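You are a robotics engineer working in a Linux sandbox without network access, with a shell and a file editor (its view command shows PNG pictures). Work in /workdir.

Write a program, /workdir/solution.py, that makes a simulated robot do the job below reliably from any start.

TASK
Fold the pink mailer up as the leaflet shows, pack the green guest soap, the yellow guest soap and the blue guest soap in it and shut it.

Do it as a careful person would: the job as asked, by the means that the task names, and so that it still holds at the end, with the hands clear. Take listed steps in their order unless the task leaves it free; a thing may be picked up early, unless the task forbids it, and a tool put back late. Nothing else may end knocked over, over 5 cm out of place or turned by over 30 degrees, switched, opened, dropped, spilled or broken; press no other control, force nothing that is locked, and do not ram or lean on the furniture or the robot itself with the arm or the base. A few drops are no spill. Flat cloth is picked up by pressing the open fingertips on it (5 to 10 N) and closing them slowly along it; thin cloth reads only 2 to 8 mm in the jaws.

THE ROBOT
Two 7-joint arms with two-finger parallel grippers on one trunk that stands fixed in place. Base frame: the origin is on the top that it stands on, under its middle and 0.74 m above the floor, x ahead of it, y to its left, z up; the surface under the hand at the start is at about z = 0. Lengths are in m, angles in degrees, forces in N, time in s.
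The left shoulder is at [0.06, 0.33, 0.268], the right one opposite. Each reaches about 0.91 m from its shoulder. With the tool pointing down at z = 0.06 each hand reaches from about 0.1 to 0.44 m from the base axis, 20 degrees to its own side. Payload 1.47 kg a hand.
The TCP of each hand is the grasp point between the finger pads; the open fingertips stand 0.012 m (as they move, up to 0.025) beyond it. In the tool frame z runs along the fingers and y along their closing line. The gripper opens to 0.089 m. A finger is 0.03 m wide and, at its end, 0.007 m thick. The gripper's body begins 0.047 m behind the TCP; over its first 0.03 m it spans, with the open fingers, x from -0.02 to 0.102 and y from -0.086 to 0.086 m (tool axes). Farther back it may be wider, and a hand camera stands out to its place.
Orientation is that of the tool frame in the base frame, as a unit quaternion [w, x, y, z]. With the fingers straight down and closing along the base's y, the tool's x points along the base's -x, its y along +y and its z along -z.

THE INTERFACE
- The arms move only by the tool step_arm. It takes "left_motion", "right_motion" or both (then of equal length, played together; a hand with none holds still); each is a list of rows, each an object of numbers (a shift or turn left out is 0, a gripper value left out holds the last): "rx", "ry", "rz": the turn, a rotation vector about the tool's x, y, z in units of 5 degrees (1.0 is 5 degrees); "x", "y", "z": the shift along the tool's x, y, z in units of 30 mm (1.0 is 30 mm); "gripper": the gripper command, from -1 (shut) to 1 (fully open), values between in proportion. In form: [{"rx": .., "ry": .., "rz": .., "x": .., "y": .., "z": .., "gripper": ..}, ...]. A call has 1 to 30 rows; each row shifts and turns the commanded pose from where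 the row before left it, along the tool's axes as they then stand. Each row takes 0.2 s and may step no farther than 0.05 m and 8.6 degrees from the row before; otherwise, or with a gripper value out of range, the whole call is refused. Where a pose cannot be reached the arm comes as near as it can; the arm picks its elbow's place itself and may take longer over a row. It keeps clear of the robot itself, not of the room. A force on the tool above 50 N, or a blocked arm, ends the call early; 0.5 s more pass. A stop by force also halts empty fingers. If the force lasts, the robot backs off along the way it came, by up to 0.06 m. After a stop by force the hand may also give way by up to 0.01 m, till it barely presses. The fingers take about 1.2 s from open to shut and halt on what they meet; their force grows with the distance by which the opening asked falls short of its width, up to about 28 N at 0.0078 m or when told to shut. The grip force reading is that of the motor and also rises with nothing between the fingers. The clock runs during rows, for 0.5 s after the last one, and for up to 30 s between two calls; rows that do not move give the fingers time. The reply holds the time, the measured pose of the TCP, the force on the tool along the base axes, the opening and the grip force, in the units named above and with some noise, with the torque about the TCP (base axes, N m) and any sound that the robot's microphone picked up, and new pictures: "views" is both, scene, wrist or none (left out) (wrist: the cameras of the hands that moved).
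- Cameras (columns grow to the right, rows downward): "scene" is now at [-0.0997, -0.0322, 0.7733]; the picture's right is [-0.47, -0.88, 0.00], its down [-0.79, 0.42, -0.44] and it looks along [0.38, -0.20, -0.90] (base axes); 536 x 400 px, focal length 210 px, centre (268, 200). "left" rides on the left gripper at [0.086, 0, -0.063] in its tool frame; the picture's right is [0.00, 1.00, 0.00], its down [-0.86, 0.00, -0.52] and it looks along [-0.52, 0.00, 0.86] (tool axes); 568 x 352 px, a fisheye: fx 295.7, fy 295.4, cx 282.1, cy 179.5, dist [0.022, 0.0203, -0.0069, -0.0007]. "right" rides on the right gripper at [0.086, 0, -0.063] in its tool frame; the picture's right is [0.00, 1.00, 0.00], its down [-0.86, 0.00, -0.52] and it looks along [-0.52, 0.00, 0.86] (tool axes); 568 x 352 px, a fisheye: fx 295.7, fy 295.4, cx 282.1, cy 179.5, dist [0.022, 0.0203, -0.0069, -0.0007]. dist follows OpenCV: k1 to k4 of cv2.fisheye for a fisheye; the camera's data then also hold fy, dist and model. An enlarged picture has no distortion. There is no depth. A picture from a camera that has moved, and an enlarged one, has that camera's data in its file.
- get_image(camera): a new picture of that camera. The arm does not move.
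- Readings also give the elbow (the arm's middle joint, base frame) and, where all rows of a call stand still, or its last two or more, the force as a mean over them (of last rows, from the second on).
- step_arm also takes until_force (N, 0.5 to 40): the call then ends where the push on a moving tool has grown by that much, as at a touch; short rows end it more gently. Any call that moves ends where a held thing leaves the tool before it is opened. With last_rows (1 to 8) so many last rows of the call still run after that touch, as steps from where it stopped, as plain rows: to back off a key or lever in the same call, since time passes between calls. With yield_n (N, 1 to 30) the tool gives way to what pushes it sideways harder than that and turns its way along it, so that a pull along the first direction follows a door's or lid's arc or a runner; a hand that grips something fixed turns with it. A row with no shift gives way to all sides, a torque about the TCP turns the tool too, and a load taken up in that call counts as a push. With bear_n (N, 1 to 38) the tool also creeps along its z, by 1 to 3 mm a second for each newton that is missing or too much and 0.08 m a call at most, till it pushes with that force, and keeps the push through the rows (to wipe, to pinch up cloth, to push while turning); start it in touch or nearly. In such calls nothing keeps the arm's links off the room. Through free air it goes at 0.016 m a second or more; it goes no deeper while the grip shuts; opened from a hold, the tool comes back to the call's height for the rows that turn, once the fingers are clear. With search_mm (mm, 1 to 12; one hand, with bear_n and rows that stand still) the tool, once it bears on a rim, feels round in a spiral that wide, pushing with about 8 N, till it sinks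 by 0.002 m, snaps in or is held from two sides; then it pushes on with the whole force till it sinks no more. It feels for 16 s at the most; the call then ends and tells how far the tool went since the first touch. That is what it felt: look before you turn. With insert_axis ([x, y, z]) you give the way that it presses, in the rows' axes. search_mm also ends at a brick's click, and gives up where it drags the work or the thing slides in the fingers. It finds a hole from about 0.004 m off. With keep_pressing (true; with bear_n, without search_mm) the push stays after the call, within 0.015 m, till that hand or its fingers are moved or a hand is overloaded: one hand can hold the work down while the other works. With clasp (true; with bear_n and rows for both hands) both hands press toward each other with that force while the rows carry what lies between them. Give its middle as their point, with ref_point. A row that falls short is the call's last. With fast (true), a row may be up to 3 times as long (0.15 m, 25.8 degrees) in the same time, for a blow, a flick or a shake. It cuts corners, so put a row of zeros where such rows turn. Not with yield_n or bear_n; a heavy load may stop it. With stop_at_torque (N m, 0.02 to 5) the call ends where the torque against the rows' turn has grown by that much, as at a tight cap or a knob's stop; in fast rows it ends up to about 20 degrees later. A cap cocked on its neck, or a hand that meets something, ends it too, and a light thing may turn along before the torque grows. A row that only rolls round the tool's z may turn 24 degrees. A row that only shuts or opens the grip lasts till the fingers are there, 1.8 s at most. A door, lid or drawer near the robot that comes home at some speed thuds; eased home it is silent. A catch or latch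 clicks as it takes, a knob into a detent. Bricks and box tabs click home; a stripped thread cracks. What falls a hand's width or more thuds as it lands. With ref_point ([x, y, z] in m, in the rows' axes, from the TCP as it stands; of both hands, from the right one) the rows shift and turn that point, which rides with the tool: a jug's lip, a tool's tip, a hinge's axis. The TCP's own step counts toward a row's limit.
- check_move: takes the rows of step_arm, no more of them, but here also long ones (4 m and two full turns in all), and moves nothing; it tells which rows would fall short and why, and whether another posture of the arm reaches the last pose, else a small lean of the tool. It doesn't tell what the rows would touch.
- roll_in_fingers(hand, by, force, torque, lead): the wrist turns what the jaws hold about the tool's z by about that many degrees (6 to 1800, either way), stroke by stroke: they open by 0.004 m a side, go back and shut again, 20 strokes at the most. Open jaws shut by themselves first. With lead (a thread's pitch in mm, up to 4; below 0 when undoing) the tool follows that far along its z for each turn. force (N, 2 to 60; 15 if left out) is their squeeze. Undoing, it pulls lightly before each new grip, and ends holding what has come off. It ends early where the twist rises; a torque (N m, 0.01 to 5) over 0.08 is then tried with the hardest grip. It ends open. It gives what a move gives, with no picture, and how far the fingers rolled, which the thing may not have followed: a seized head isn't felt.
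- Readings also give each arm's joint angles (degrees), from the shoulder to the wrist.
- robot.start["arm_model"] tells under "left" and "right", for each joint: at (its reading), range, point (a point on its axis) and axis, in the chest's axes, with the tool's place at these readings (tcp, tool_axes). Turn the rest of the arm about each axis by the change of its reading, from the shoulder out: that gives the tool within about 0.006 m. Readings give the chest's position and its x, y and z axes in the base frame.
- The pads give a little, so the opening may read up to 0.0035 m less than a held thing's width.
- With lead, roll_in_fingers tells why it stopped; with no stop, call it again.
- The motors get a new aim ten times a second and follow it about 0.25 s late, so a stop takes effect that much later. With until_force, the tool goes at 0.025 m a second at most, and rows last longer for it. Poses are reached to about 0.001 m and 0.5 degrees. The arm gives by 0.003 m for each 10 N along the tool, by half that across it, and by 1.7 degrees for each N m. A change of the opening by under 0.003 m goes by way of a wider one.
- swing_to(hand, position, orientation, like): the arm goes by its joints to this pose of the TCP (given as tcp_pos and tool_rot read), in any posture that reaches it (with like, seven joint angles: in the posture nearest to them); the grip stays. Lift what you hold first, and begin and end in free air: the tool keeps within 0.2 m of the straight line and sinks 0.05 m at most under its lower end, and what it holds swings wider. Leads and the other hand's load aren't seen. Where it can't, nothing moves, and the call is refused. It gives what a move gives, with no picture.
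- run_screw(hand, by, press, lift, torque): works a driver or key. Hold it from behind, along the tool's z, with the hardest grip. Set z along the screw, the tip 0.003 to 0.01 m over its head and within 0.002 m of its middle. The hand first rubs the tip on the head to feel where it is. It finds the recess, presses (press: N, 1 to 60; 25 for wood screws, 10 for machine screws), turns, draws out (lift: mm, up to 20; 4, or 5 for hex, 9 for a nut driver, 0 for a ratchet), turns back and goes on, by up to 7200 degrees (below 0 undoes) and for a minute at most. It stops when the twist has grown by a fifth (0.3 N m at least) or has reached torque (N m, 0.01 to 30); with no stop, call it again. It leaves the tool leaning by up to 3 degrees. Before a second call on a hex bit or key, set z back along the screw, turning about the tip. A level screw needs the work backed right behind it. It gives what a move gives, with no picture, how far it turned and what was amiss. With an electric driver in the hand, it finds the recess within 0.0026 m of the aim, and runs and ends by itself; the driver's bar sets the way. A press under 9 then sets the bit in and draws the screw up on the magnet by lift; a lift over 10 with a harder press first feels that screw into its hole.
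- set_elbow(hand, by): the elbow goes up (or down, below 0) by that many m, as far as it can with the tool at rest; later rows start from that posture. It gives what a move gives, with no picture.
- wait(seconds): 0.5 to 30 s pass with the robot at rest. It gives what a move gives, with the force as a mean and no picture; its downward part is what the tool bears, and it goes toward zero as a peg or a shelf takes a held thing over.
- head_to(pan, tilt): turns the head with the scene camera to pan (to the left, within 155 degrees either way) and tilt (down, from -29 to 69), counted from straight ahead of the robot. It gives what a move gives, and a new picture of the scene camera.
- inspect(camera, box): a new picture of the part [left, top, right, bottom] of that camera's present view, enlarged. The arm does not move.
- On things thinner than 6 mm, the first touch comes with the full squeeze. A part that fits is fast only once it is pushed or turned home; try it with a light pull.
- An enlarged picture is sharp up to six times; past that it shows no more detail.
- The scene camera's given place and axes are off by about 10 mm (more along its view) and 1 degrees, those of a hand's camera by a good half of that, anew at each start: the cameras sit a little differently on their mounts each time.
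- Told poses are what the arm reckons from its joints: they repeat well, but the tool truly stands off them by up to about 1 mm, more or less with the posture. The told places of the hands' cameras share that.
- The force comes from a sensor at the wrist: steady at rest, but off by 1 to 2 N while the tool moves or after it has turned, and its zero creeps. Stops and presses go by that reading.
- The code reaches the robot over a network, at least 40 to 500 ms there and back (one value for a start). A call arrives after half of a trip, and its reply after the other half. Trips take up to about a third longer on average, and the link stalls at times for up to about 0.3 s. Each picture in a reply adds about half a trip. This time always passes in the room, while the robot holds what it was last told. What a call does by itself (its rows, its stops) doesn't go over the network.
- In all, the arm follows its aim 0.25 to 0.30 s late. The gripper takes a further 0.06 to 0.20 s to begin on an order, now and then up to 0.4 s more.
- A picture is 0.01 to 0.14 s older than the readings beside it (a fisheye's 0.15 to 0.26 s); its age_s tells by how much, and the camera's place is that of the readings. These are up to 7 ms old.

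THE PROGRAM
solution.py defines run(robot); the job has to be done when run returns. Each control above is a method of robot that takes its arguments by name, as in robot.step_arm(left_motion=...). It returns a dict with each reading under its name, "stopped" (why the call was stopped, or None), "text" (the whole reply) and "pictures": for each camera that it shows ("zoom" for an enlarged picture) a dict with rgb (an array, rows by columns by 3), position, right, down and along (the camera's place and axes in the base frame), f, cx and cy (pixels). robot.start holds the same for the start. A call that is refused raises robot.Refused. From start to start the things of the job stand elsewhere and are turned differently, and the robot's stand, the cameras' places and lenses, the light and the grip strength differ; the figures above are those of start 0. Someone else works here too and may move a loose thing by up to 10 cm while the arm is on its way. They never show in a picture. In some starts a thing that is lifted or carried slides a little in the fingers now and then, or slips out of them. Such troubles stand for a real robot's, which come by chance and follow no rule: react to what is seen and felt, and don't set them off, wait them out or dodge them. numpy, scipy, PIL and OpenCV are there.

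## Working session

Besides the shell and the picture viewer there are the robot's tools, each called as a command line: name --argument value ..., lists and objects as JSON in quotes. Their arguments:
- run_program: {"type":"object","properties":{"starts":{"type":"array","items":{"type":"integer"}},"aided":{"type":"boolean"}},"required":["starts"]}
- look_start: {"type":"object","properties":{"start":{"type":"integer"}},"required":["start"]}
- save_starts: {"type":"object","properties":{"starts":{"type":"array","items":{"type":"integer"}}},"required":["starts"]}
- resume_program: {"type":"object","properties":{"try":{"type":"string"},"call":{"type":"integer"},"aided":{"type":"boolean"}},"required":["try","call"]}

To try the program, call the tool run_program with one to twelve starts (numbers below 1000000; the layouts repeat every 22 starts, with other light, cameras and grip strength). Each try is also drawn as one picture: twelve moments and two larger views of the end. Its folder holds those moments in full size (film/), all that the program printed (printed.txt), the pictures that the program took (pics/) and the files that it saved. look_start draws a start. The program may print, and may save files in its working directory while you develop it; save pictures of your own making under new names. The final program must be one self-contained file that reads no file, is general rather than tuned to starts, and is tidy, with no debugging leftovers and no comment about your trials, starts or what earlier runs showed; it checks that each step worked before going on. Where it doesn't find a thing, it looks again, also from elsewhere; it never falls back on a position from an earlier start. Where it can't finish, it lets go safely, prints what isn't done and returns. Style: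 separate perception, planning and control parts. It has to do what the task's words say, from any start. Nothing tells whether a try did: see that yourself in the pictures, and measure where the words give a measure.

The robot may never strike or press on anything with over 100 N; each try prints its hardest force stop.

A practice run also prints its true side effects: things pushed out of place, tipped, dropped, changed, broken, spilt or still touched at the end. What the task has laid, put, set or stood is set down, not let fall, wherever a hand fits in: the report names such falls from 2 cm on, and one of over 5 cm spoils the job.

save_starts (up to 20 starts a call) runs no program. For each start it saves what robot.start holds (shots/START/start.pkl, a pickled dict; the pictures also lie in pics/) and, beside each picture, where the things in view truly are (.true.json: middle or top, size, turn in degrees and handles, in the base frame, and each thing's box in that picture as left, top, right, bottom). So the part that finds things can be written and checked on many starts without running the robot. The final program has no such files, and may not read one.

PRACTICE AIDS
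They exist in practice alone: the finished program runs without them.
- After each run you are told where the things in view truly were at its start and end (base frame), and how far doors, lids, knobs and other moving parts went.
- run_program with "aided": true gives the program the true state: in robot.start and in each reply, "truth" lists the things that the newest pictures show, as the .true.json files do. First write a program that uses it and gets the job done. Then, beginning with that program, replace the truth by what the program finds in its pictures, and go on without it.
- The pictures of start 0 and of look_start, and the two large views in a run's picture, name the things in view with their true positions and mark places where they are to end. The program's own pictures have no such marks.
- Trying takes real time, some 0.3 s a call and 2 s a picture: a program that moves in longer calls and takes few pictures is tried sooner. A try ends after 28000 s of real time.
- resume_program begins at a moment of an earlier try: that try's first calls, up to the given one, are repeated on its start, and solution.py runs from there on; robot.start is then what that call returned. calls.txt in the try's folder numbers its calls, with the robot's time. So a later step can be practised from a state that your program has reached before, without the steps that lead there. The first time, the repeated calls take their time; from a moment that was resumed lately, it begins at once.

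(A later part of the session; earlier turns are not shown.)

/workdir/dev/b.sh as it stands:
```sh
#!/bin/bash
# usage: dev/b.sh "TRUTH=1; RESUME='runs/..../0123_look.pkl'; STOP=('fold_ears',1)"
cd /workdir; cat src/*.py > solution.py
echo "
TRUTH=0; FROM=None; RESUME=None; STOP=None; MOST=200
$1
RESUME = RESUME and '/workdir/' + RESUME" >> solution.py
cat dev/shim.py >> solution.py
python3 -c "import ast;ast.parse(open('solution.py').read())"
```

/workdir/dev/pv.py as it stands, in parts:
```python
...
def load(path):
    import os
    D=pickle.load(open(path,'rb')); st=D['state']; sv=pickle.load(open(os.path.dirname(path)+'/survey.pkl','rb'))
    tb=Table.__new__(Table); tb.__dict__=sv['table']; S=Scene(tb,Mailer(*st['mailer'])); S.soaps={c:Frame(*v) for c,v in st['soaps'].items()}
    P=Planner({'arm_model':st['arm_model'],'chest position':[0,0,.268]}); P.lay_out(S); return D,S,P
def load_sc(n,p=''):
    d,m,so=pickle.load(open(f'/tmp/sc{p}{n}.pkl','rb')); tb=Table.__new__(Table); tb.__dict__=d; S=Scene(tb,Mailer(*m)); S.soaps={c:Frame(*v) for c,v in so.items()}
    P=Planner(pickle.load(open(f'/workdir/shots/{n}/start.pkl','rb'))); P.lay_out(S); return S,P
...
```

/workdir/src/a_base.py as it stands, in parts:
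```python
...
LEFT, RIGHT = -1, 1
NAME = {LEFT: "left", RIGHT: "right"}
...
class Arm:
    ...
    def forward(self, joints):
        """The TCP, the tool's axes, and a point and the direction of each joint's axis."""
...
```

```bash
cd /workdir && cat dev/pv.py; ls runs | tail -30; ls runs/*/survey.pkl | tr '\n' ' '; cat /tmp/t5.py
```

```text
import pickle,time,glob,sys
for f in sorted(glob.glob('/workdir/src/[abc]*.py')): exec(compile(open(f).read(),f,'exec'))
np.set_printoptions(suppress=True,linewidth=200,precision=2)
def draw(v,rgb,M,k=2,reach=3):
    im=cv2.resize(rgb[:,:,::-1],None,fx=k,fy=k,interpolation=cv2.INTER_CUBIC); F=M.panel_frames()
    for n in PANELS: cv2.polylines(im,[np.int32(((v.pixels(PANELS[n][3]@F[n][0][:,:2].T+F[n][1])+.5)*k-.5)*16)],True,(255,255,0),1,cv2.LINE_AA,4)
    c=Contour(v,M,reach)
    for p,m in zip(c.found,c.misses(F)): cv2.circle(im,tuple(np.int32((p+.5)*k-.5).tolist()),2,(0,255,0) if abs(m)<1 else (0,0,255),-1)
    return im
def survey(n):
    D=pickle.load(open(f'/workdir/runs/063_start{n}/survey.pkl','rb')); T={t['name']:t for d in D for t in d[3]}
    V=[View(c,p) for t,c,p,_ in D]
    for v,d in zip(V,D): v.rgb=d[2]['rgb']; v.tag=d[0]
    E,M=calibrate([v for v in V if v.camera!='scene' or v.tag=='zoom'],Mailer(*np.array(T['pink mailer']['centre'][:2])*1000+5,T['pink mailer']['yaw']))
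    for v in V: v.correct(E[v.camera])
    return V,M,T
def load(path):
    import os
    D=pickle.load(open(path,'rb')); st=D['state']; sv=pickle.load(open(os.path.dirname(path)+'/survey.pkl','rb'))
    tb=Table.__new__(Table); tb.__dict__=sv['table']; S=Scene(tb,Mailer(*st['mailer'])); S.soaps={c:Frame(*v) for c,v in st['soaps'].items()}
    P=Planner({'arm_model':st['arm_model'],'chest position':[0,0,.268]}); P.lay_out(S); return D,S,P
def load_sc(n,p=''):
    d,m,so=pickle.load(open(f'/tmp/sc{p}{n}.pkl','rb')); tb=Table.__new__(Table); tb.__dict__=d; S=Scene(tb,Mailer(*m)); S.soaps={c:Frame(*v) for c,v in so.items()}
    P=Planner(pickle.load(open(f'/workdir/shots/{n}/start.pkl','rb'))); P.lay_out(S); return S,P
def pic(p): p=dict(p); p['rgb']=cv2.imdecode(np.frombuffer(p['png'],np.uint8),1); return p
BOX={**{k:90 for k in PANELS if k!='bottom'},'lid':8,'tuck':0,('wing',1):0,('wing',-1):0}
def plan_map(S,extra=(),paths=()):
    tb=S.table; im=np.zeros(tb.SHAPE+(3,),np.uint8); im[tb.inset>0]=(60,110,60); im[tb.to_thing<0]=(200,200,200)
    im=cv2.resize(im,None,fx=2,fy=2,interpolation=0); px=lambda p:np.int32((np.asarray(p)[...,:2]-tb.CORNER)/2)[...,::-1].copy()
    for p,r in zip(POSTS,(51,66,66)): cv2.circle(im,tuple(px(p).tolist()),r//2,(30,30,30),-1)
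    for i,M in enumerate([S.mailer,*extra]):
        for n,(a,o) in M.panel_frames().items(): cv2.polylines(im,[px(PANELS[n][3]@a[:,:2].T+o)],True,(180,120,255) if i==0 else (255,255-40*i%255,0),1)
    for c,f in S.soaps.items(): cv2.fillPoly(im,[px(f.placed(np.array([(35,22.),(35,-22),(-35,-22),(-35,22)])))],{'g':(0,255,0),'y':(0,255,255),'b':(255,100,0)}[c[0]])
    for p in paths: cv2.polylines(im,[px(p)],False,(0,0,255),2)
    return im[::-1,::-1][:,100:900]
def why(P,side,path):
    arm=P.arms[side]; ends=[at_height(pose,max(CRUISE,pose[2])) for pose in (path[0],path[-1])]; poses=sampled([ends[0],*path,ends[1]],60,25)
    for sw in (20,0,40,60,-20):
        j=arm.posture(poses[0],sw); w=(1e9,)
        for i,p in enumerate(poses):
            if j is None: w=(-1e9,i,p.round()); break
            j=arm.follow(j,p); l=P.leeway(side,j)
            if l<w[0]: w=(round(l) if j is not None else l,i,len(poses),p.round().tolist(),j is not None and j.round().tolist(),j is not None and arm.forward(j)[2][3].round().tolist())
        print('     sw',sw,w)
def key_name(k): return 'pink mailer ' + ({'front': 'front wall', 'back': 'back wall', 'lid': 'lid', 'tuck': 'tuck flap', 'bottom': 'x'}[k] if isinstance(k, str) else NAME[k[1]] + ' ' + {'outer': 'outer wall', 'top': 'wall top', 'inner': 'inner wall', 'wing': 'lid wing'}.get(k[0], k[0]))
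_s=open('/workdir/dev/shim.py').read(); exec(_s[_s.index('def ab(k)'):_s.index('class Dbg')])
def replay(path,before=None):
    import os
    D=pickle.load(open(path,'rb')); st=D['state']; sv=pickle.load(open(os.path.dirname(path)+'/survey.pkl','rb'))
    tb=Table.__new__(Table); tb.__dict__=sv['table']; S=Scene(tb,before or Mailer(*D['before'][0])); S.soaps={c:Frame(*v) for c,v in D['before'][1].items()}
    if D['kind']=='look' and len(D['pics'])==3: D['pics']=D['pics'][1:]+D['pics'][:1]*2
    pics=list(D['pics'])
    def call(name,camera,**k): c,p=pics.pop(0); return {'pictures':{'zoom' if name=='inspect' else c:pic(p)}}
    E=Eyes(call); E.errors=st['errors']; E.scene=S; E.overview=E._view('scene',pic(sv['pics'][0][1]))
    blank=Mailer(*sv['blank']) if 'blank' in sv else truth_mailer(sv['truth'],Mailer(0,0,0)); E.backdrops=[(E._view(c,pic(p)),blank) for c,p in sv['pics'][-4:-1]]
    V=[E._view(c,pic(p)) for c,p in D['pics']]
    for v,(c,p) in zip(V,D['pics']): v.rgb=pic(p)['rgb']
    return D,E,(V[:2]+V[3:] if len(V)==4 else V)
def panel(V,M,h=330):
    out=[]
    for v in V[:3]:
        im=draw(v,v.rgb,M); px=(v.pixels(np.vstack(outlines(M.panel_frames())))*2); c=(px.min(0)+px.max(0))/2; w=max(np.ptp(px,axis=0)*[1,1.6])/2+30
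        out.append(cv2.resize(cv2.getRectSubPix(im,(int(2*w),int(2*w/1.6)),tuple(c)),(int(h*1.6),h),interpolation=cv2.INTER_AREA))
    return np.hstack(out)
def likeness(views,mailer):
    masks = [silhouette(view, mailer.panel_frames()) > 0 for view in views]
    pink, mat = np.hstack([[(view.pink * view.telling)[mask], view.mat[mask]] for view, mask in zip(views, masks)])
    return pink.mean(),mat.mean()
def fine_hand(pose):
    global HAND_SHAPES, block_points
    keep,bp=HAND_SHAPES,block_points; HAND_SHAPES=FINE
    block_points=lambda *L: np.stack(np.meshgrid(*[np.linspace(a,b,2+int((b-a)/7)) for a,b in L]),-1).reshape(-1,len(L))
    try: return hand_points(pose)
    finally: HAND_SHAPES,block_points=keep,bp
FINE={}
def gaps(M,pose):
    pts=fine_hand(pose); out={}
    for name,(axes,origin) in M.panel_frames().items():
        flat=(pts-origin)@axes; d=np.hypot(np.maximum(outline_distance(flat,PANELS[name][3]),0),np.maximum(abs(flat[:,2])-HALF_CARD,0)); i=d.argmin(); out[ab(name)]=(d[i],((pts[i]-pose[:3])@tool_axes(pose)).round().tolist())
    return out
080_start16
081_start16
082_start16
083_start16
084_start16
085_start16
086_start16
087_start1
087_start16
087_start9
088_start0
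088_start12
088_start14
088_start19
088_start3
088_start5
088_start7
088_start9
089_start12
089_start19
089_start7
089_start9
090_start19
091_start9
092_start19
093_start12
093_start19
093_start7
093_start9
094_start19
runs/062_start3/survey.pkl runs/063_start12/survey.pkl runs/063_start3/survey.pkl runs/063_start5/survey.pkl runs/063_start9/survey.pkl runs/064_start16/survey.pkl runs/065_start16/survey.pkl runs/066_start16/survey.pkl runs/067_start16/survey.pkl runs/068_start16/survey.pkl runs/069_start16/survey.pkl runs/070_start16/survey.pkl runs/071_start16/survey.pkl runs/072_start16/survey.pkl runs/073_start16/survey.pkl runs/074_start16/survey.pkl runs/075_start16/survey.pkl runs/076_start16/survey.pkl runs/077_start16/survey.pkl runs/078_start16/survey.pkl runs/079_start16/survey.pkl runs/080_start16/survey.pkl runs/081_start16/survey.pkl runs/082_start16/survey.pkl runs/083_start16/survey.pkl runs/084_start16/survey.pkl runs/085_start16/survey.pkl runs/087_start1/survey.pkl runs/087_start16/survey.pkl runs/087_start9/survey.pkl runs/088_start0/survey.pkl runs/088_start12/survey.pkl runs/088_start14/survey.pkl runs/088_start19/survey.pkl runs/088_start3/survey.pkl runs/088_start5/survey.pkl runs/088_start7/survey.pkl runs/088_start9/survey.pkl runs/089_start12/survey.pkl runs/089_start19/survey.pkl runs/089_start7/survey.pkl runs/089_start9/survey.pkl runs/091_start9/survey.pkl exec(open('dev/mock.py').read())
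np.set_printoptions(linewidth=200,suppress=True)
J=mock(12,until='park_one',verbose=0); P=J.planner
print(P.low,P.high)
def opts(side,path):
    arm=P.arms[side]; print('chosen',P.rehearse(side,path))
    for sw in (-30,-20,-10,0,10,20,30,40,55):
        poses=sampled(P.way_in(side, path[0]) + path + P.way_in(side, path[-1])[::-1],30,7); j=arm.posture(poses[0],sw); L=[]; JJ=[]
        for p in poses:
            j=arm.follow(j,p); L.append(P.leeway(side,j)); JJ.append(j)
        JJ=np.array(JJ); e=np.array([arm.forward(j)[2][3] for j in JJ]); print(sw,round(min(L)),'mid',JJ[len(JJ)//2].round(),'min',JJ.min(0).round(),'max',JJ.max(0).round(),'elbow y',e[:,1].min().round())
M=Mailer(236,13,-91)
opts(RIGHT,[M.pose(RIGHT, 45, 16, 57, TO_FRONT, back=-6, gap=WIDE),M.pose(RIGHT, 45, 16, 3, TO_FRONT, back=-6, gap=WIDE)])
M=Mailer(190,100,-90)
opts(RIGHT,[M.pose(RIGHT, 200,10, 57, TO_FRONT),M.pose(RIGHT, 200,10, 3, TO_FRONT)])
```

```bash
cd /workdir && ls /tmp/scp*.pkl | wc -l; cat > /tmp/t6.py <<'EOF'
exec(open('dev/pv.py').read())
S,P=load_sc(0,'p')
for s in NAME: a=P.arms[s]; print(a.limits.tolist()); 
j=np.zeros(7); print(P.arms[RIGHT].forward(j)[2].round(), P.arms[RIGHT].forward(j)[3].round(2), P.arms[RIGHT].forward(j)[0])
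for f in glob.glob('runs/093*/edge.pkl'):
    D=pickle.load(open(f,'rb')); print(f,len(D)); print(D[0])
EOF
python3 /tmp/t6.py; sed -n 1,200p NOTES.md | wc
```

```text
4
     78    2131   12643Traceback (most recent call last):
  File "/tmp/t6.py", line 2, in <module>
    S,P=load_sc(0,'p')
        ~~~~~~~^^^^^^^
  File "<string>", line 23, in load_sc
FileNotFoundError: [Errno 2] No such file or directory: '/tmp/scp0.pkl'
```

```bash
cd /workdir && ls /tmp/sc*.pkl; ls dev
```

```text
/tmp/sc12.pkl
/tmp/sc3.pkl
/tmp/sc5.pkl
/tmp/sc9.pkl
/tmp/scp12.pkl
/tmp/scp3.pkl
/tmp/scp5.pkl
/tmp/scp9.pkl
b.sh
cam.py
ctl.py
dbg.py
ed.py
j.sh
l.sh
lib0.py
lk.py
mk.sh
mock.py
model.py
off.py
p1.py
p2.py
p3.py
p4.py
plan0.py
pv.py
s.sh
shim.py
show.py
soapdev.py
t1.py
```

```bash
cd /workdir && dev/b.sh "MOST=1" && echo ok
```

```text
ok
```

run_program --starts '[2,4,6,8,10,11,13,15,17,18,20,21]' --aided true

```text
start 2: the program ran to its end; ended at 48 s after 31 calls; force stops 0; side effects: none; picture: runs/095_start2/film.png
truly, at the start (base frame, m): pink mailer middle [0.126, -0.131, 0.002], turned -96.0 degrees; green guest soap middle [0.252, 0.125, 0.01], turned -144.0 degrees; pink mailer inside top [0.13, -0.131, 0.003], turned -96.0 degrees; yellow guest soap middle [0.136, 0.158, 0.01], turned -82.0 degrees; blue guest soap middle [0.264, -0.462, 0.01], turned 91.0 degrees; mailer leaflet middle [0.496, -0.241, 0.133], turned -100.0 degrees; pink mailer tuck flap middle [0.352, -0.155, 0.002], turned to -0.0 degrees (shut 90.0, open 0.0); pink mailer left lid wing middle [0.292, -0.037, 0.002], turned to 0.0 degrees (shut 90.0, open 0.0); pink mailer lid middle [0.279, -0.147, 0.002], turned to -0.0 degrees (shut 90.0, open 0.0); pink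 mailer left back ear middle [0.215, -0.017, 0.002], turned to 0.0 degrees (shut 90.0, open 0.0); pink mailer back wall middle [0.203, -0.139, 0.002], turned to -0.0 degrees (shut 90.0, open 0.0); coffee soap bar middle [0.378, 0.23, 0.029], turned -92.0 degrees; pink mailer right lid wing middle [0.268, -0.258, 0.002], turned to 0.0 degrees (shut 90.0, open 0.0); pink mailer left outer wall middle [0.139, -0.002, 0.002], turned to -0.0 degrees (shut 90.0, open 0.0); pink mailer left wall top middle [0.142, 0.028, 0.002], turned to -0.0 degrees (shut 90.0, open 0.0); pink mailer left inner wall middle [0.145, 0.057, 0.002], turned to 0.0 degrees (shut 90.0, open 0.0)
truly, at the end (base frame, m): pink mailer middle [0.126, -0.131, 0.002], turned -96.0 degrees; green guest soap middle [0.252, 0.125, 0.01], turned -144.0 degrees; pink mailer inside top [0.13, -0.131, 0.003], turned -96.0 degrees; yellow guest soap middle [0.136, 0.158, 0.01], turned -82.0 degrees; blue guest soap middle [0.264, -0.462, 0.01], turned 91.0 degrees; mailer leaflet middle [0.496, -0.241, 0.133], turned -100.0 degrees; coffee soap bar middle [0.378, 0.23, 0.029], turned -92.0 degrees; pink mailer right lid wing middle [0.268, -0.258, 0.002], turned to 0.0 degrees (shut 90.0, open 0.0); pink mailer lid middle [0.279, -0.147, 0.002], turned to -0.0 degrees (shut 90.0, open 0.0); pink mailer tuck flap middle [0.352, -0.155, 0.002], turned to -0.0 degrees (shut 90.0, open 0.0); pink mailer right back ear middle [0.189, -0.26, 0.002], turned to 0.0 degrees (shut 90.0, open 0.0); pink mailer back wall middle [0.203, -0.139, 0.002], turned to -0.0 degrees (shut 90.0, open 0.0); pink mailer right outer wall middle [0.112, -0.26, 0.002], turned to -0.0 degrees (shut 90.0, open 0.0); pink mailer right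 wall top middle [0.109, -0.29, 0.002], turned to 0.0 degrees (shut 90.0, open 0.0); pink mailer left lid wing middle [0.292, -0.037, 0.002], turned to 0.0 degrees (shut 90.0, open 0.0); pink mailer right inner wall middle [0.106, -0.319, 0.002], turned to 0.0 degrees (shut 90.0, open 0.0)
truly, parts that move: pink mailer tuck flap turns from 90 (shut) to 0 (open) degrees: -0 at the start, -0 to -0 on the way, -0 at the end; pink mailer left lid wing turns from 90 (shut) to 0 (open) degrees: 0 at the start, 0 to 0 on the way, 0 at the end; pink mailer lid turns from 90 (shut) to 0 (open) degrees: -0 at the start, -0 to -0 on the way, -0 at the end; pink mailer left back ear turns from 90 (shut) to 0 (open) degrees: 0 at the start, 0 to 0 on the way, 0 at the end; pink mailer back wall turns from 90 (shut) to 0 (open) degrees: -0 at the start, -0 to -0 on the way, -0 at the end; pink mailer right lid wing turns from 90 (shut) to 0 (open) degrees: 0 at the start, 0 to 0 on the way, 0 at the end; pink mailer left outer wall turns from 90 (shut) to 0 (open) degrees: -0 at the start, -0 to -0 on the way, -0 at the end; pink mailer left wall top turns from 90 (shut) to 0 (open) degrees: -0 at the start, -0 to -0 on the way, -0 at the end
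Not done, nor anything after it: dev stop.

start 4: the program ran to its end; ended at 58 s after 31 calls; force stops 0; side effects: none; picture: runs/095_start4/film.png
truly, at the start (base frame, m): pink mailer middle [0.107, 0.146, 0.002], turned -87.0 degrees; green guest soap middle [0.26, 0.403, 0.01], turned -145.0 degrees; pink mailer inside top [0.111, 0.146, 0.003], turned -87.0 degrees; yellow guest soap middle [0.159, 0.479, 0.01], turned 163.0 degrees; blue guest soap middle [0.11, -0.174, 0.01], turned -45.0 degrees; mailer leaflet middle [0.484, 0.214, 0.133], turned -82.0 degrees; pink mailer tuck flap middle [0.334, 0.159, 0.002], turned to -0.0 degrees (shut 90.0, open 0.0); pink mailer right lid wing middle [0.268, 0.044, 0.002], turned to 0.0 degrees (shut 90.0, open 0.0); pink mailer lid middle [0.261, 0.155, 0.002], turned to -0.0 degrees (shut 90.0, open 0.0); pink mailer left lid wing middle [0.255, 0.266, 0.002], turned to 0.0 degrees (shut 90.0, open 0.0); pink mailer right back ear middle [0.19, 0.028, 0.002], turned to 0.0 degrees (shut 90.0, open 0.0); pink mailer back wall middle [0.185, 0.151, 0.002], turned to -0.0 degrees (shut 90.0, open 0.0); pink mailer left back ear middle [0.176, 0.273, 0.002], turned to 0.0 degrees (shut 90.0, open 0.0); pink mailer right outer wall middle [0.114, 0.016, 0.002], turned to -0.0 degrees (shut 90.0, open 0.0)
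truly, at the end (base frame, m): pink mailer middle [0.107, 0.146, 0.002], turned -87.0 degrees; green guest soap middle [0.26, 0.403, 0.01], turned -145.0 degrees; pink mailer inside top [0.111, 0.146, 0.003], turned -87.0 degrees; yellow guest soap middle [0.159, 0.479, 0.01], turned 163.0 degrees; blue guest soap middle [0.11, -0.174, 0.01], turned -45.0 degrees; mailer leaflet middle [0.484, 0.214, 0.133], turned -82.0 degrees; pink mailer left lid wing middle [0.255, 0.266, 0.002], turned to 0.0 degrees (shut 90.0, open 0.0); pink mailer tuck flap middle [0.334, 0.159, 0.002], turned to -0.0 degrees (shut 90.0, open 0.0); pink mailer lid middle [0.261, 0.155, 0.002], turned to -0.0 degrees (shut 90.0, open 0.0); pink mailer left back ear middle [0.176, 0.273, 0.002], turned to 0.0 degrees (shut 90.0, open 0.0); pink mailer back wall middle [0.185, 0.151, 0.002], turned to -0.0 degrees (shut 90.0, open 0.0); pink mailer right lid wing middle [0.268, 0.044, 0.002], turned to 0.0 degrees (shut 90.0, open 0.0); pink mailer left outer wall middle [0.1, 0.276, 0.002], turned to -0.0 degrees (shut 90.0, open 0.0); pink mailer left wall top middle [0.098, 0.306, 0.002], turned to -0.0 degrees (shut 90.0, open 0.0); pink mailer left inner wall middle [0.096, 0.335, 0.002], turned to 0.0 degrees (shut 90.0, open 0.0); pink mailer right back ear middle [0.19, 0.028, 0.002], turned to 0.0 degrees (shut 90.0, open 0.0)
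truly, parts that move: pink mailer tuck flap turns from 90 (shut) to 0 (open) degrees: -0 at the start, -0 to -0 on the way, -0 at the end; pink mailer right lid wing turns from 90 (shut) to 0 (open) degrees: 0 at the start, 0 to 0 on the way, 0 at the end; pink mailer lid turns from 90 (shut) to 0 (open) degrees: -0 at the start, -0 to -0 on the way, -0 at the end; pink mailer left lid wing turns from 90 (shut) to 0 (open) degrees: 0 at the start, 0 to 0 on the way, 0 at the end; pink mailer right back ear turns from 90 (shut) to 0 (open) degrees: 0 at the start, 0 to 0 on the way, 0 at the end; pink mailer back wall turns from 90 (shut) to 0 (open) degrees: -0 at the start, -0 to -0 on the way, -0 at the end; pink mailer left back ear turns from 90 (shut) to 0 (open) degrees: 0 at the start, 0 to 0 on the way, 0 at the end; pink mailer right outer wall turns from 90 (shut) to 0 (open) degrees: -0 at the start, -0 to -0 on the way, -0 at the end
Not done, nor anything after it: dev stop.

start 6: the program ran to its end; ended at 52 s after 31 calls; force stops 0; side effects: none; picture: runs/095_start6/film.png
truly, at the start (base frame, m): pink mailer middle [0.114, 0.103, 0.002], turned -91.0 degrees; green guest soap middle [0.219, 0.372, 0.01], turned -147.0 degrees; pink mailer inside top [0.118, 0.103, 0.003], turned -91.0 degrees; yellow guest soap middle [0.107, 0.474, 0.01], turned -109.0 degrees; blue guest soap middle [0.333, -0.16, 0.01], turned 132.0 degrees; mailer leaflet middle [0.476, 0.197, 0.133], turned -96.0 degrees; pink mailer tuck flap middle [0.341, 0.1, 0.002], turned to -0.0 degrees (shut 90.0, open 0.0); pink mailer lid middle [0.268, 0.101, 0.002], turned to -0.0 degrees (shut 90.0, open 0.0); pink mailer right lid wing middle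 [0.267, -0.01, 0.002], turned to 0.0 degrees (shut 90.0, open 0.0); pink mailer left lid wing middle [0.271, 0.212, 0.002], turned to 0.0 degrees (shut 90.0, open 0.0); pink mailer back wall middle [0.192, 0.102, 0.002], turned to -0.0 degrees (shut 90.0, open 0.0); pink mailer right back ear middle [0.188, -0.02, 0.002], turned to 0.0 degrees (shut 90.0, open 0.0); pink mailer left back ear middle [0.192, 0.224, 0.002], turned to 0.0 degrees (shut 90.0, open 0.0); pink mailer right outer wall middle [0.112, -0.027, 0.002], turned to -0.0 degrees (shut 90.0, open 0.0); pink mailer right wall top middle [0.111, -0.057, 0.002], turned to 0.0 degrees (shut 90.0, open 0.0); coffee soap bar middle [0.378, 0.53, 0.029], turned -92.0 degrees
truly, at the end (base frame, m): pink mailer middle [0.114, 0.103, 0.002], turned -91.0 degrees; green guest soap middle [0.219, 0.372, 0.01], turned -147.0 degrees; pink mailer inside top [0.118, 0.103, 0.003], turned -91.0 degrees; yellow guest soap middle [0.107, 0.474, 0.01], turned -109.0 degrees; blue guest soap middle [0.333, -0.16, 0.01], turned 132.0 degrees; mailer leaflet middle [0.476, 0.197, 0.133], turned -96.0 degrees; pink mailer left lid wing middle [0.271, 0.212, 0.002], turned to 0.0 degrees (shut 90.0, open 0.0); pink mailer left back ear middle [0.192, 0.224, 0.002], turned to 0.0 degrees (shut 90.0, open 0.0); pink mailer lid middle [0.268, 0.101, 0.002], turned to -0.0 degrees (shut 90.0, open 0.0); pink mailer tuck flap middle [0.341, 0.1, 0.002], turned to -0.0 degrees (shut 90.0, open 0.0); pink mailer back wall middle [0.192, 0.102, 0.002], turned to -0.0 degrees (shut 90.0, open 0.0); pink mailer left wall top middle [0.116, 0.263, 0.002], turned to -0.0 degrees (shut 90.0, open 0.0); pink mailer left outer wall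 middle [0.116, 0.233, 0.002], turned to -0.0 degrees (shut 90.0, open 0.0); pink mailer left inner wall middle [0.117, 0.292, 0.002], turned to 0.0 degrees (shut 90.0, open 0.0); pink mailer right lid wing middle [0.267, -0.01, 0.002], turned to 0.0 degrees (shut 90.0, open 0.0); pink mailer right inner wall middle [0.111, -0.086, 0.002], turned to 0.0 degrees (shut 90.0, open 0.0)
truly, parts that move: pink mailer tuck flap turns from 90 (shut) to 0 (open) degrees: -0 at the start, -0 to -0 on the way, -0 at the end; pink mailer lid turns from 90 (shut) to 0 (open) degrees: -0 at the start, -0 to -0 on the way, -0 at the end; pink mailer right lid wing turns from 90 (shut) to 0 (open) degrees: 0 at the start, 0 to 0 on the way, 0 at the end; pink mailer left lid wing turns from 90 (shut) to 0 (open) degrees: 0 at the start, 0 to 0 on the way, 0 at the end; pink mailer back wall turns from 90 (shut) to 0 (open) degrees: -0 at the start, -0 to -0 on the way, -0 at the end; pink mailer right back ear turns from 90 (shut) to 0 (open) degrees: 0 at the start, 0 to 0 on the way, 0 at the end; pink mailer left back ear turns from 90 (shut) to 0 (open) degrees: 0 at the start, 0 to 0 on the way, 0 at the end; pink mailer right outer wall turns from 90 (shut) to 0 (open) degrees: -0 at the start, -0 to -0 on the way, -0 at the end
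Not done, nor anything after it: dev stop.

start 8: the program ran to its end; ended at 46 s after 30 calls; force stops 0; side effects: none; picture: runs/095_start8/film.png
truly, at the start (base frame, m): pink mailer middle [0.124, 0.061, 0.002], turned -96.0 degrees; green guest soap middle [0.289, 0.354, 0.01], turned 83.0 degrees; pink mailer inside top [0.128, 0.06, 0.003], turned -96.0 degrees; yellow guest soap middle [0.207, 0.347, 0.01], turned 97.0 degrees; blue guest soap middle [0.171, -0.203, 0.01], turned -1.0 degrees; mailer leaflet middle [0.491, -0.082, 0.133], turned -93.0 degrees; pink mailer tuck flap middle [0.35, 0.036, 0.002], turned to -0.0 degrees (shut 90.0, open 0.0); pink mailer lid middle [0.278, 0.044, 0.002], turned to -0.0 degrees (shut 90.0, open 0.0); pink mailer left lid wing middle [0.291, 0.155, 0.002], turned to 0.0 degrees (shut 90.0, open 0.0); coffee soap bar middle [0.378, 0.43, 0.029], turned -92.0 degrees; pink mailer right lid wing middle [0.267, -0.066, 0.002], turned to 0.0 degrees (shut 90.0, open 0.0); pink mailer back wall middle [0.202, 0.052, 0.002], turned to -0.0 degrees (shut 90.0, open 0.0); pink mailer left back ear middle [0.214, 0.174, 0.002], turned to 0.0 degrees (shut 90.0, open 0.0); pink mailer right back ear middle [0.188, -0.069, 0.002], turned to 0.0 degrees (shut 90.0, open 0.0); pink mailer left outer wall middle [0.138, 0.19, 0.002], turned to -0.0 degrees (shut 90.0, open 0.0); pink mailer left wall top middle [0.142, 0.22, 0.002], turned to -0.0 degrees (shut 90.0, open 0.0)
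truly, at the end (base frame, m): pink mailer middle [0.124, 0.061, 0.002], turned -96.0 degrees; green guest soap middle [0.289, 0.354, 0.01], turned 83.0 degrees; pink mailer inside top [0.128, 0.06, 0.003], turned -96.0 degrees; yellow guest soap middle [0.207, 0.347, 0.01], turned 97.0 degrees; blue guest soap middle [0.171, -0.203, 0.01], turned -1.0 degrees; pink mailer left lid wing middle [0.291, 0.155, 0.002], turned to 0.0 degrees (shut 90.0, open 0.0); mailer leaflet middle [0.491, -0.082, 0.133], turned -93.0 degrees; pink mailer left back ear middle [0.214, 0.174, 0.002], turned to 0.0 degrees (shut 90.0, open 0.0); coffee soap bar middle [0.378, 0.43, 0.029], turned -92.0 degrees; pink mailer left inner wall middle [0.145, 0.248, 0.002], turned to 0.0 degrees (shut 90.0, open 0.0); pink mailer left wall top middle [0.142, 0.22, 0.002], turned to -0.0 degrees (shut 90.0, open 0.0); pink mailer left outer wall middle [0.138, 0.19, 0.002], turned to -0.0 degrees (shut 90.0, open 0.0); pink mailer right lid wing middle [0.267, -0.066, 0.002], turned to 0.0 degrees (shut 90.0, open 0.0); pink mailer lid middle [0.278, 0.044, 0.002], turned to -0.0 degrees (shut 90.0, open 0.0); pink mailer right back ear middle [0.188, -0.069, 0.002], turned to 0.0 degrees (shut 90.0, open 0.0); pink mailer tuck flap middle [0.35, 0.036, 0.002], turned to -0.0 degrees (shut 90.0, open 0.0)
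truly, parts that move: pink mailer tuck flap turns from 90 (shut) to 0 (open) degrees: -0 at the start, -0 to -0 on the way, -0 at the end; pink mailer lid turns from 90 (shut) to 0 (open) degrees: -0 at the start, -0 to -0 on the way, -0 at the end; pink mailer left lid wing turns from 90 (shut) to 0 (open) degrees: 0 at the start, 0 to 0 on the way, 0 at the end; pink mailer right lid wing turns from 90 (shut) to 0 (open) degrees: 0 at the start, 0 to 0 on the way, 0 at the end; pink mailer back wall turns from 90 (shut) to 0 (open) degrees: -0 at the start, -0 to -0 on the way, -0 at the end; pink mailer left back ear turns from 90 (shut) to 0 (open) degrees: 0 at the start, 0 to 0 on the way, 0 at the end; pink mailer right back ear turns from 90 (shut) to 0 (open) degrees: 0 at the start, 0 to 0 on the way, 0 at the end; pink mailer left outer wall turns from 90 (shut) to 0 (open) degrees: -0 at the start, -0 to -0 on the way, -0 at the end
Not done, nor anything after it: dev stop.

start 10: the program ran to its end; ended at 52 s after 31 calls; force stops 0; side effects: none; picture: runs/095_start10/film.png
truly, at the start (base frame, m): pink mailer middle [0.134, -0.137, 0.002], turned -95.0 degrees; green guest soap middle [0.299, 0.117, 0.01], turned -168.0 degrees; pink mailer inside top [0.138, -0.137, 0.003], turned -95.0 degrees; yellow guest soap middle [0.096, 0.17, 0.01], turned -83.0 degrees; blue guest soap middle [0.257, -0.416, 0.01], turned -81.0 degrees; mailer leaflet middle [0.491, -0.228, 0.133], turned -89.0 degrees; pink mailer left lid wing middle [0.299, -0.04, 0.002], turned to 0.0 degrees (shut 90.0, open 0.0); pink mailer tuck flap middle [0.361, -0.156, 0.002], turned to -0.0 degrees (shut 90.0, open 0.0); pink mailer lid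 middle [0.288, -0.15, 0.002], turned to -0.0 degrees (shut 90.0, open 0.0); pink mailer left back ear middle [0.221, -0.022, 0.002], turned to 0.0 degrees (shut 90.0, open 0.0); pink mailer back wall middle [0.212, -0.144, 0.002], turned to -0.0 degrees (shut 90.0, open 0.0); coffee soap bar middle [0.378, 0.23, 0.029], turned -92.0 degrees; pink mailer right lid wing middle [0.279, -0.261, 0.002], turned to 0.0 degrees (shut 90.0, open 0.0); pink mailer left outer wall middle [0.146, -0.007, 0.002], turned to -0.0 degrees (shut 90.0, open 0.0); pink mailer left wall top middle [0.148, 0.022, 0.002], turned to -0.0 degrees (shut 90.0, open 0.0); pink mailer left inner wall middle [0.151, 0.051, 0.002], turned to 0.0 degrees (shut 90.0, open 0.0)
truly, at the end (base frame, m): pink mailer middle [0.134, -0.137, 0.002], turned -95.0 degrees; green guest soap middle [0.299, 0.117, 0.01], turned -168.0 degrees; pink mailer inside top [0.138, -0.137, 0.003], turned -95.0 degrees; yellow guest soap middle [0.096, 0.17, 0.01], turned -83.0 degrees; blue guest soap middle [0.257, -0.416, 0.01], turned -81.0 degrees; mailer leaflet middle [0.491, -0.228, 0.133], turned -89.0 degrees; coffee soap bar middle [0.378, 0.23, 0.029], turned -92.0 degrees; pink mailer right lid wing middle [0.279, -0.261, 0.002], turned to 0.0 degrees (shut 90.0, open 0.0); pink mailer lid middle [0.288, -0.15, 0.002], turned to -0.0 degrees (shut 90.0, open 0.0); pink mailer right back ear middle [0.2, -0.265, 0.002], turned to 0.0 degrees (shut 90.0, open 0.0); pink mailer tuck flap middle [0.361, -0.156, 0.002], turned to -0.0 degrees (shut 90.0, open 0.0); pink mailer back wall middle [0.212, -0.144, 0.002], turned to -0.0 degrees (shut 90.0, open 0.0); pink mailer right outer wall middle [0.123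, -0.266, 0.002], turned to -0.0 degrees (shut 90.0, open 0.0); pink mailer right wall top middle [0.121, -0.296, 0.002], turned to 0.0 degrees (shut 90.0, open 0.0); pink mailer right inner wall middle [0.118, -0.325, 0.002], turned to 0.0 degrees (shut 90.0, open 0.0); pink mailer left lid wing middle [0.299, -0.04, 0.002], turned to 0.0 degrees (shut 90.0, open 0.0)
truly, parts that move: pink mailer left lid wing turns from 90 (shut) to 0 (open) degrees: 0 at the start, 0 to 0 on the way, 0 at the end; pink mailer tuck flap turns from 90 (shut) to 0 (open) degrees: -0 at the start, -0 to -0 on the way, -0 at the end; pink mailer lid turns from 90 (shut) to 0 (open) degrees: -0 at the start, -0 to -0 on the way, -0 at the end; pink mailer left back ear turns from 90 (shut) to 0 (open) degrees: 0 at the start, 0 to 0 on the way, 0 at the end; pink mailer back wall turns from 90 (shut) to 0 (open) degrees: -0 at the start, -0 to -0 on the way, -0 at the end; pink mailer right lid wing turns from 90 (shut) to 0 (open) degrees: 0 at the start, 0 to 0 on the way, 0 at the end; pink mailer left outer wall turns from 90 (shut) to 0 (open) degrees: -0 at the start, -0 to -0 on the way, -0 at the end; pink mailer left wall top turns from 90 (shut) to 0 (open) degrees: -0 at the start, -0 to -0 on the way, -0 at the end
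Not done, nor anything after it: dev stop.

start 11: the program ran to its end; ended at 66 s after 30 calls; force stops 0; side effects: none; picture: runs/095_start11/film.png
truly, at the start (base frame, m): pink mailer middle [0.153, -0.144, 0.002], turned -93.0 degrees; green guest soap middle [0.267, 0.063, 0.01], turned -88.0 degrees; pink mailer inside top [0.157, -0.144, 0.003], turned -93.0 degrees; yellow guest soap middle [0.094, 0.178, 0.01], turned 68.0 degrees; blue guest soap middle [0.196, -0.431, 0.01], turned -133.0 degrees; mailer leaflet middle [0.501, -0.133, 0.133], turned -91.0 degrees; pink mailer tuck flap middle [0.38, -0.155, 0.002], turned to -0.0 degrees (shut 90.0, open 0.0); pink mailer left lid wing middle [0.314, -0.041, 0.002], turned to 0.0 degrees (shut 90.0, open 0.0); pink mailer lid middle [0.308, -0.152, 0.002], turned to -0.0 degrees (shut 90.0, open 0.0); coffee soap bar middle [0.378, 0.23, 0.029], turned -92.0 degrees; pink mailer left back ear middle [0.236, -0.026, 0.002], turned to 0.0 degrees (shut 90.0, open 0.0); pink mailer right lid wing middle [0.303, -0.263, 0.002], turned to 0.0 degrees (shut 90.0, open 0.0); pink mailer back wall middle [0.231, -0.148, 0.002], turned to -0.0 degrees (shut 90.0, open 0.0); pink mailer right back ear middle [0.224, -0.27, 0.002], turned to 0.0 degrees (shut 90.0, open 0.0); pink mailer right inner wall middle [0.144, -0.332, 0.002], turned to 0.0 degrees (shut 90.0, open 0.0); pink mailer right wall top middle [0.145, -0.303, 0.002], turned to 0.0 degrees (shut 90.0, open 0.0)
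truly, at the end (base frame, m): pink mailer middle [0.153, -0.144, 0.002], turned -93.0 degrees; green guest soap middle [0.267, 0.063, 0.01], turned -88.0 degrees; pink mailer inside top [0.157, -0.144, 0.003], turned -93.0 degrees; yellow guest soap middle [0.094, 0.178, 0.01], turned 68.0 degrees; blue guest soap middle [0.196, -0.431, 0.01], turned -133.0 degrees; coffee soap bar middle [0.378, 0.23, 0.029], turned -92.0 degrees; mailer leaflet middle [0.501, -0.133, 0.133], turned -91.0 degrees; pink mailer right lid wing middle [0.303, -0.263, 0.002], turned to 0.0 degrees (shut 90.0, open 0.0); pink mailer right back ear middle [0.224, -0.27, 0.002], turned to 0.0 degrees (shut 90.0, open 0.0); pink mailer lid middle [0.308, -0.152, 0.002], turned to -0.0 degrees (shut 90.0, open 0.0); pink mailer tuck flap middle [0.38, -0.155, 0.002], turned to -0.0 degrees (shut 90.0, open 0.0); pink mailer back wall middle [0.231, -0.148, 0.002], turned to -0.0 degrees (shut 90.0, open 0.0); pink mailer right outer wall middle [0.147, -0.274, 0.002], turned to -0.0 degrees (shut 90.0, open 0.0); pink mailer right wall top middle [0.145, -0.303, 0.002], turned to 0.0 degrees (shut 90.0, open 0.0); pink mailer right inner wall middle [0.144, -0.332, 0.002], turned to 0.0 degrees (shut 90.0, open 0.0); pink mailer left lid wing middle [0.314, -0.041, 0.002], turned to 0.0 degrees (shut 90.0, open 0.0)
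truly, parts that move: pink mailer tuck flap turns from 90 (shut) to 0 (open) degrees: -0 at the start, -0 to -0 on the way, -0 at the end; pink mailer left lid wing turns from 90 (shut) to 0 (open) degrees: 0 at the start, 0 to 0 on the way, 0 at the end; pink mailer lid turns from 90 (shut) to 0 (open) degrees: -0 at the start, -0 to -0 on the way, -0 at the end; pink mailer left back ear turns from 90 (shut) to 0 (open) degrees: 0 at the start, 0 to 0 on the way, 0 at the end; pink mailer right lid wing turns from 90 (shut) to 0 (open) degrees: 0 at the start, 0 to 0 on the way, 0 at the end; pink mailer back wall turns from 90 (shut) to 0 (open) degrees: -0 at the start, -0 to -0 on the way, -0 at the end; pink mailer right back ear turns from 90 (shut) to 0 (open) degrees: 0 at the start, 0 to 0 on the way, 0 at the end; pink mailer right inner wall turns from 90 (shut) to 0 (open) degrees: 0 at the start, 0 to 0 on the way, 0 at the end
Not done, nor anything after it: dev stop.

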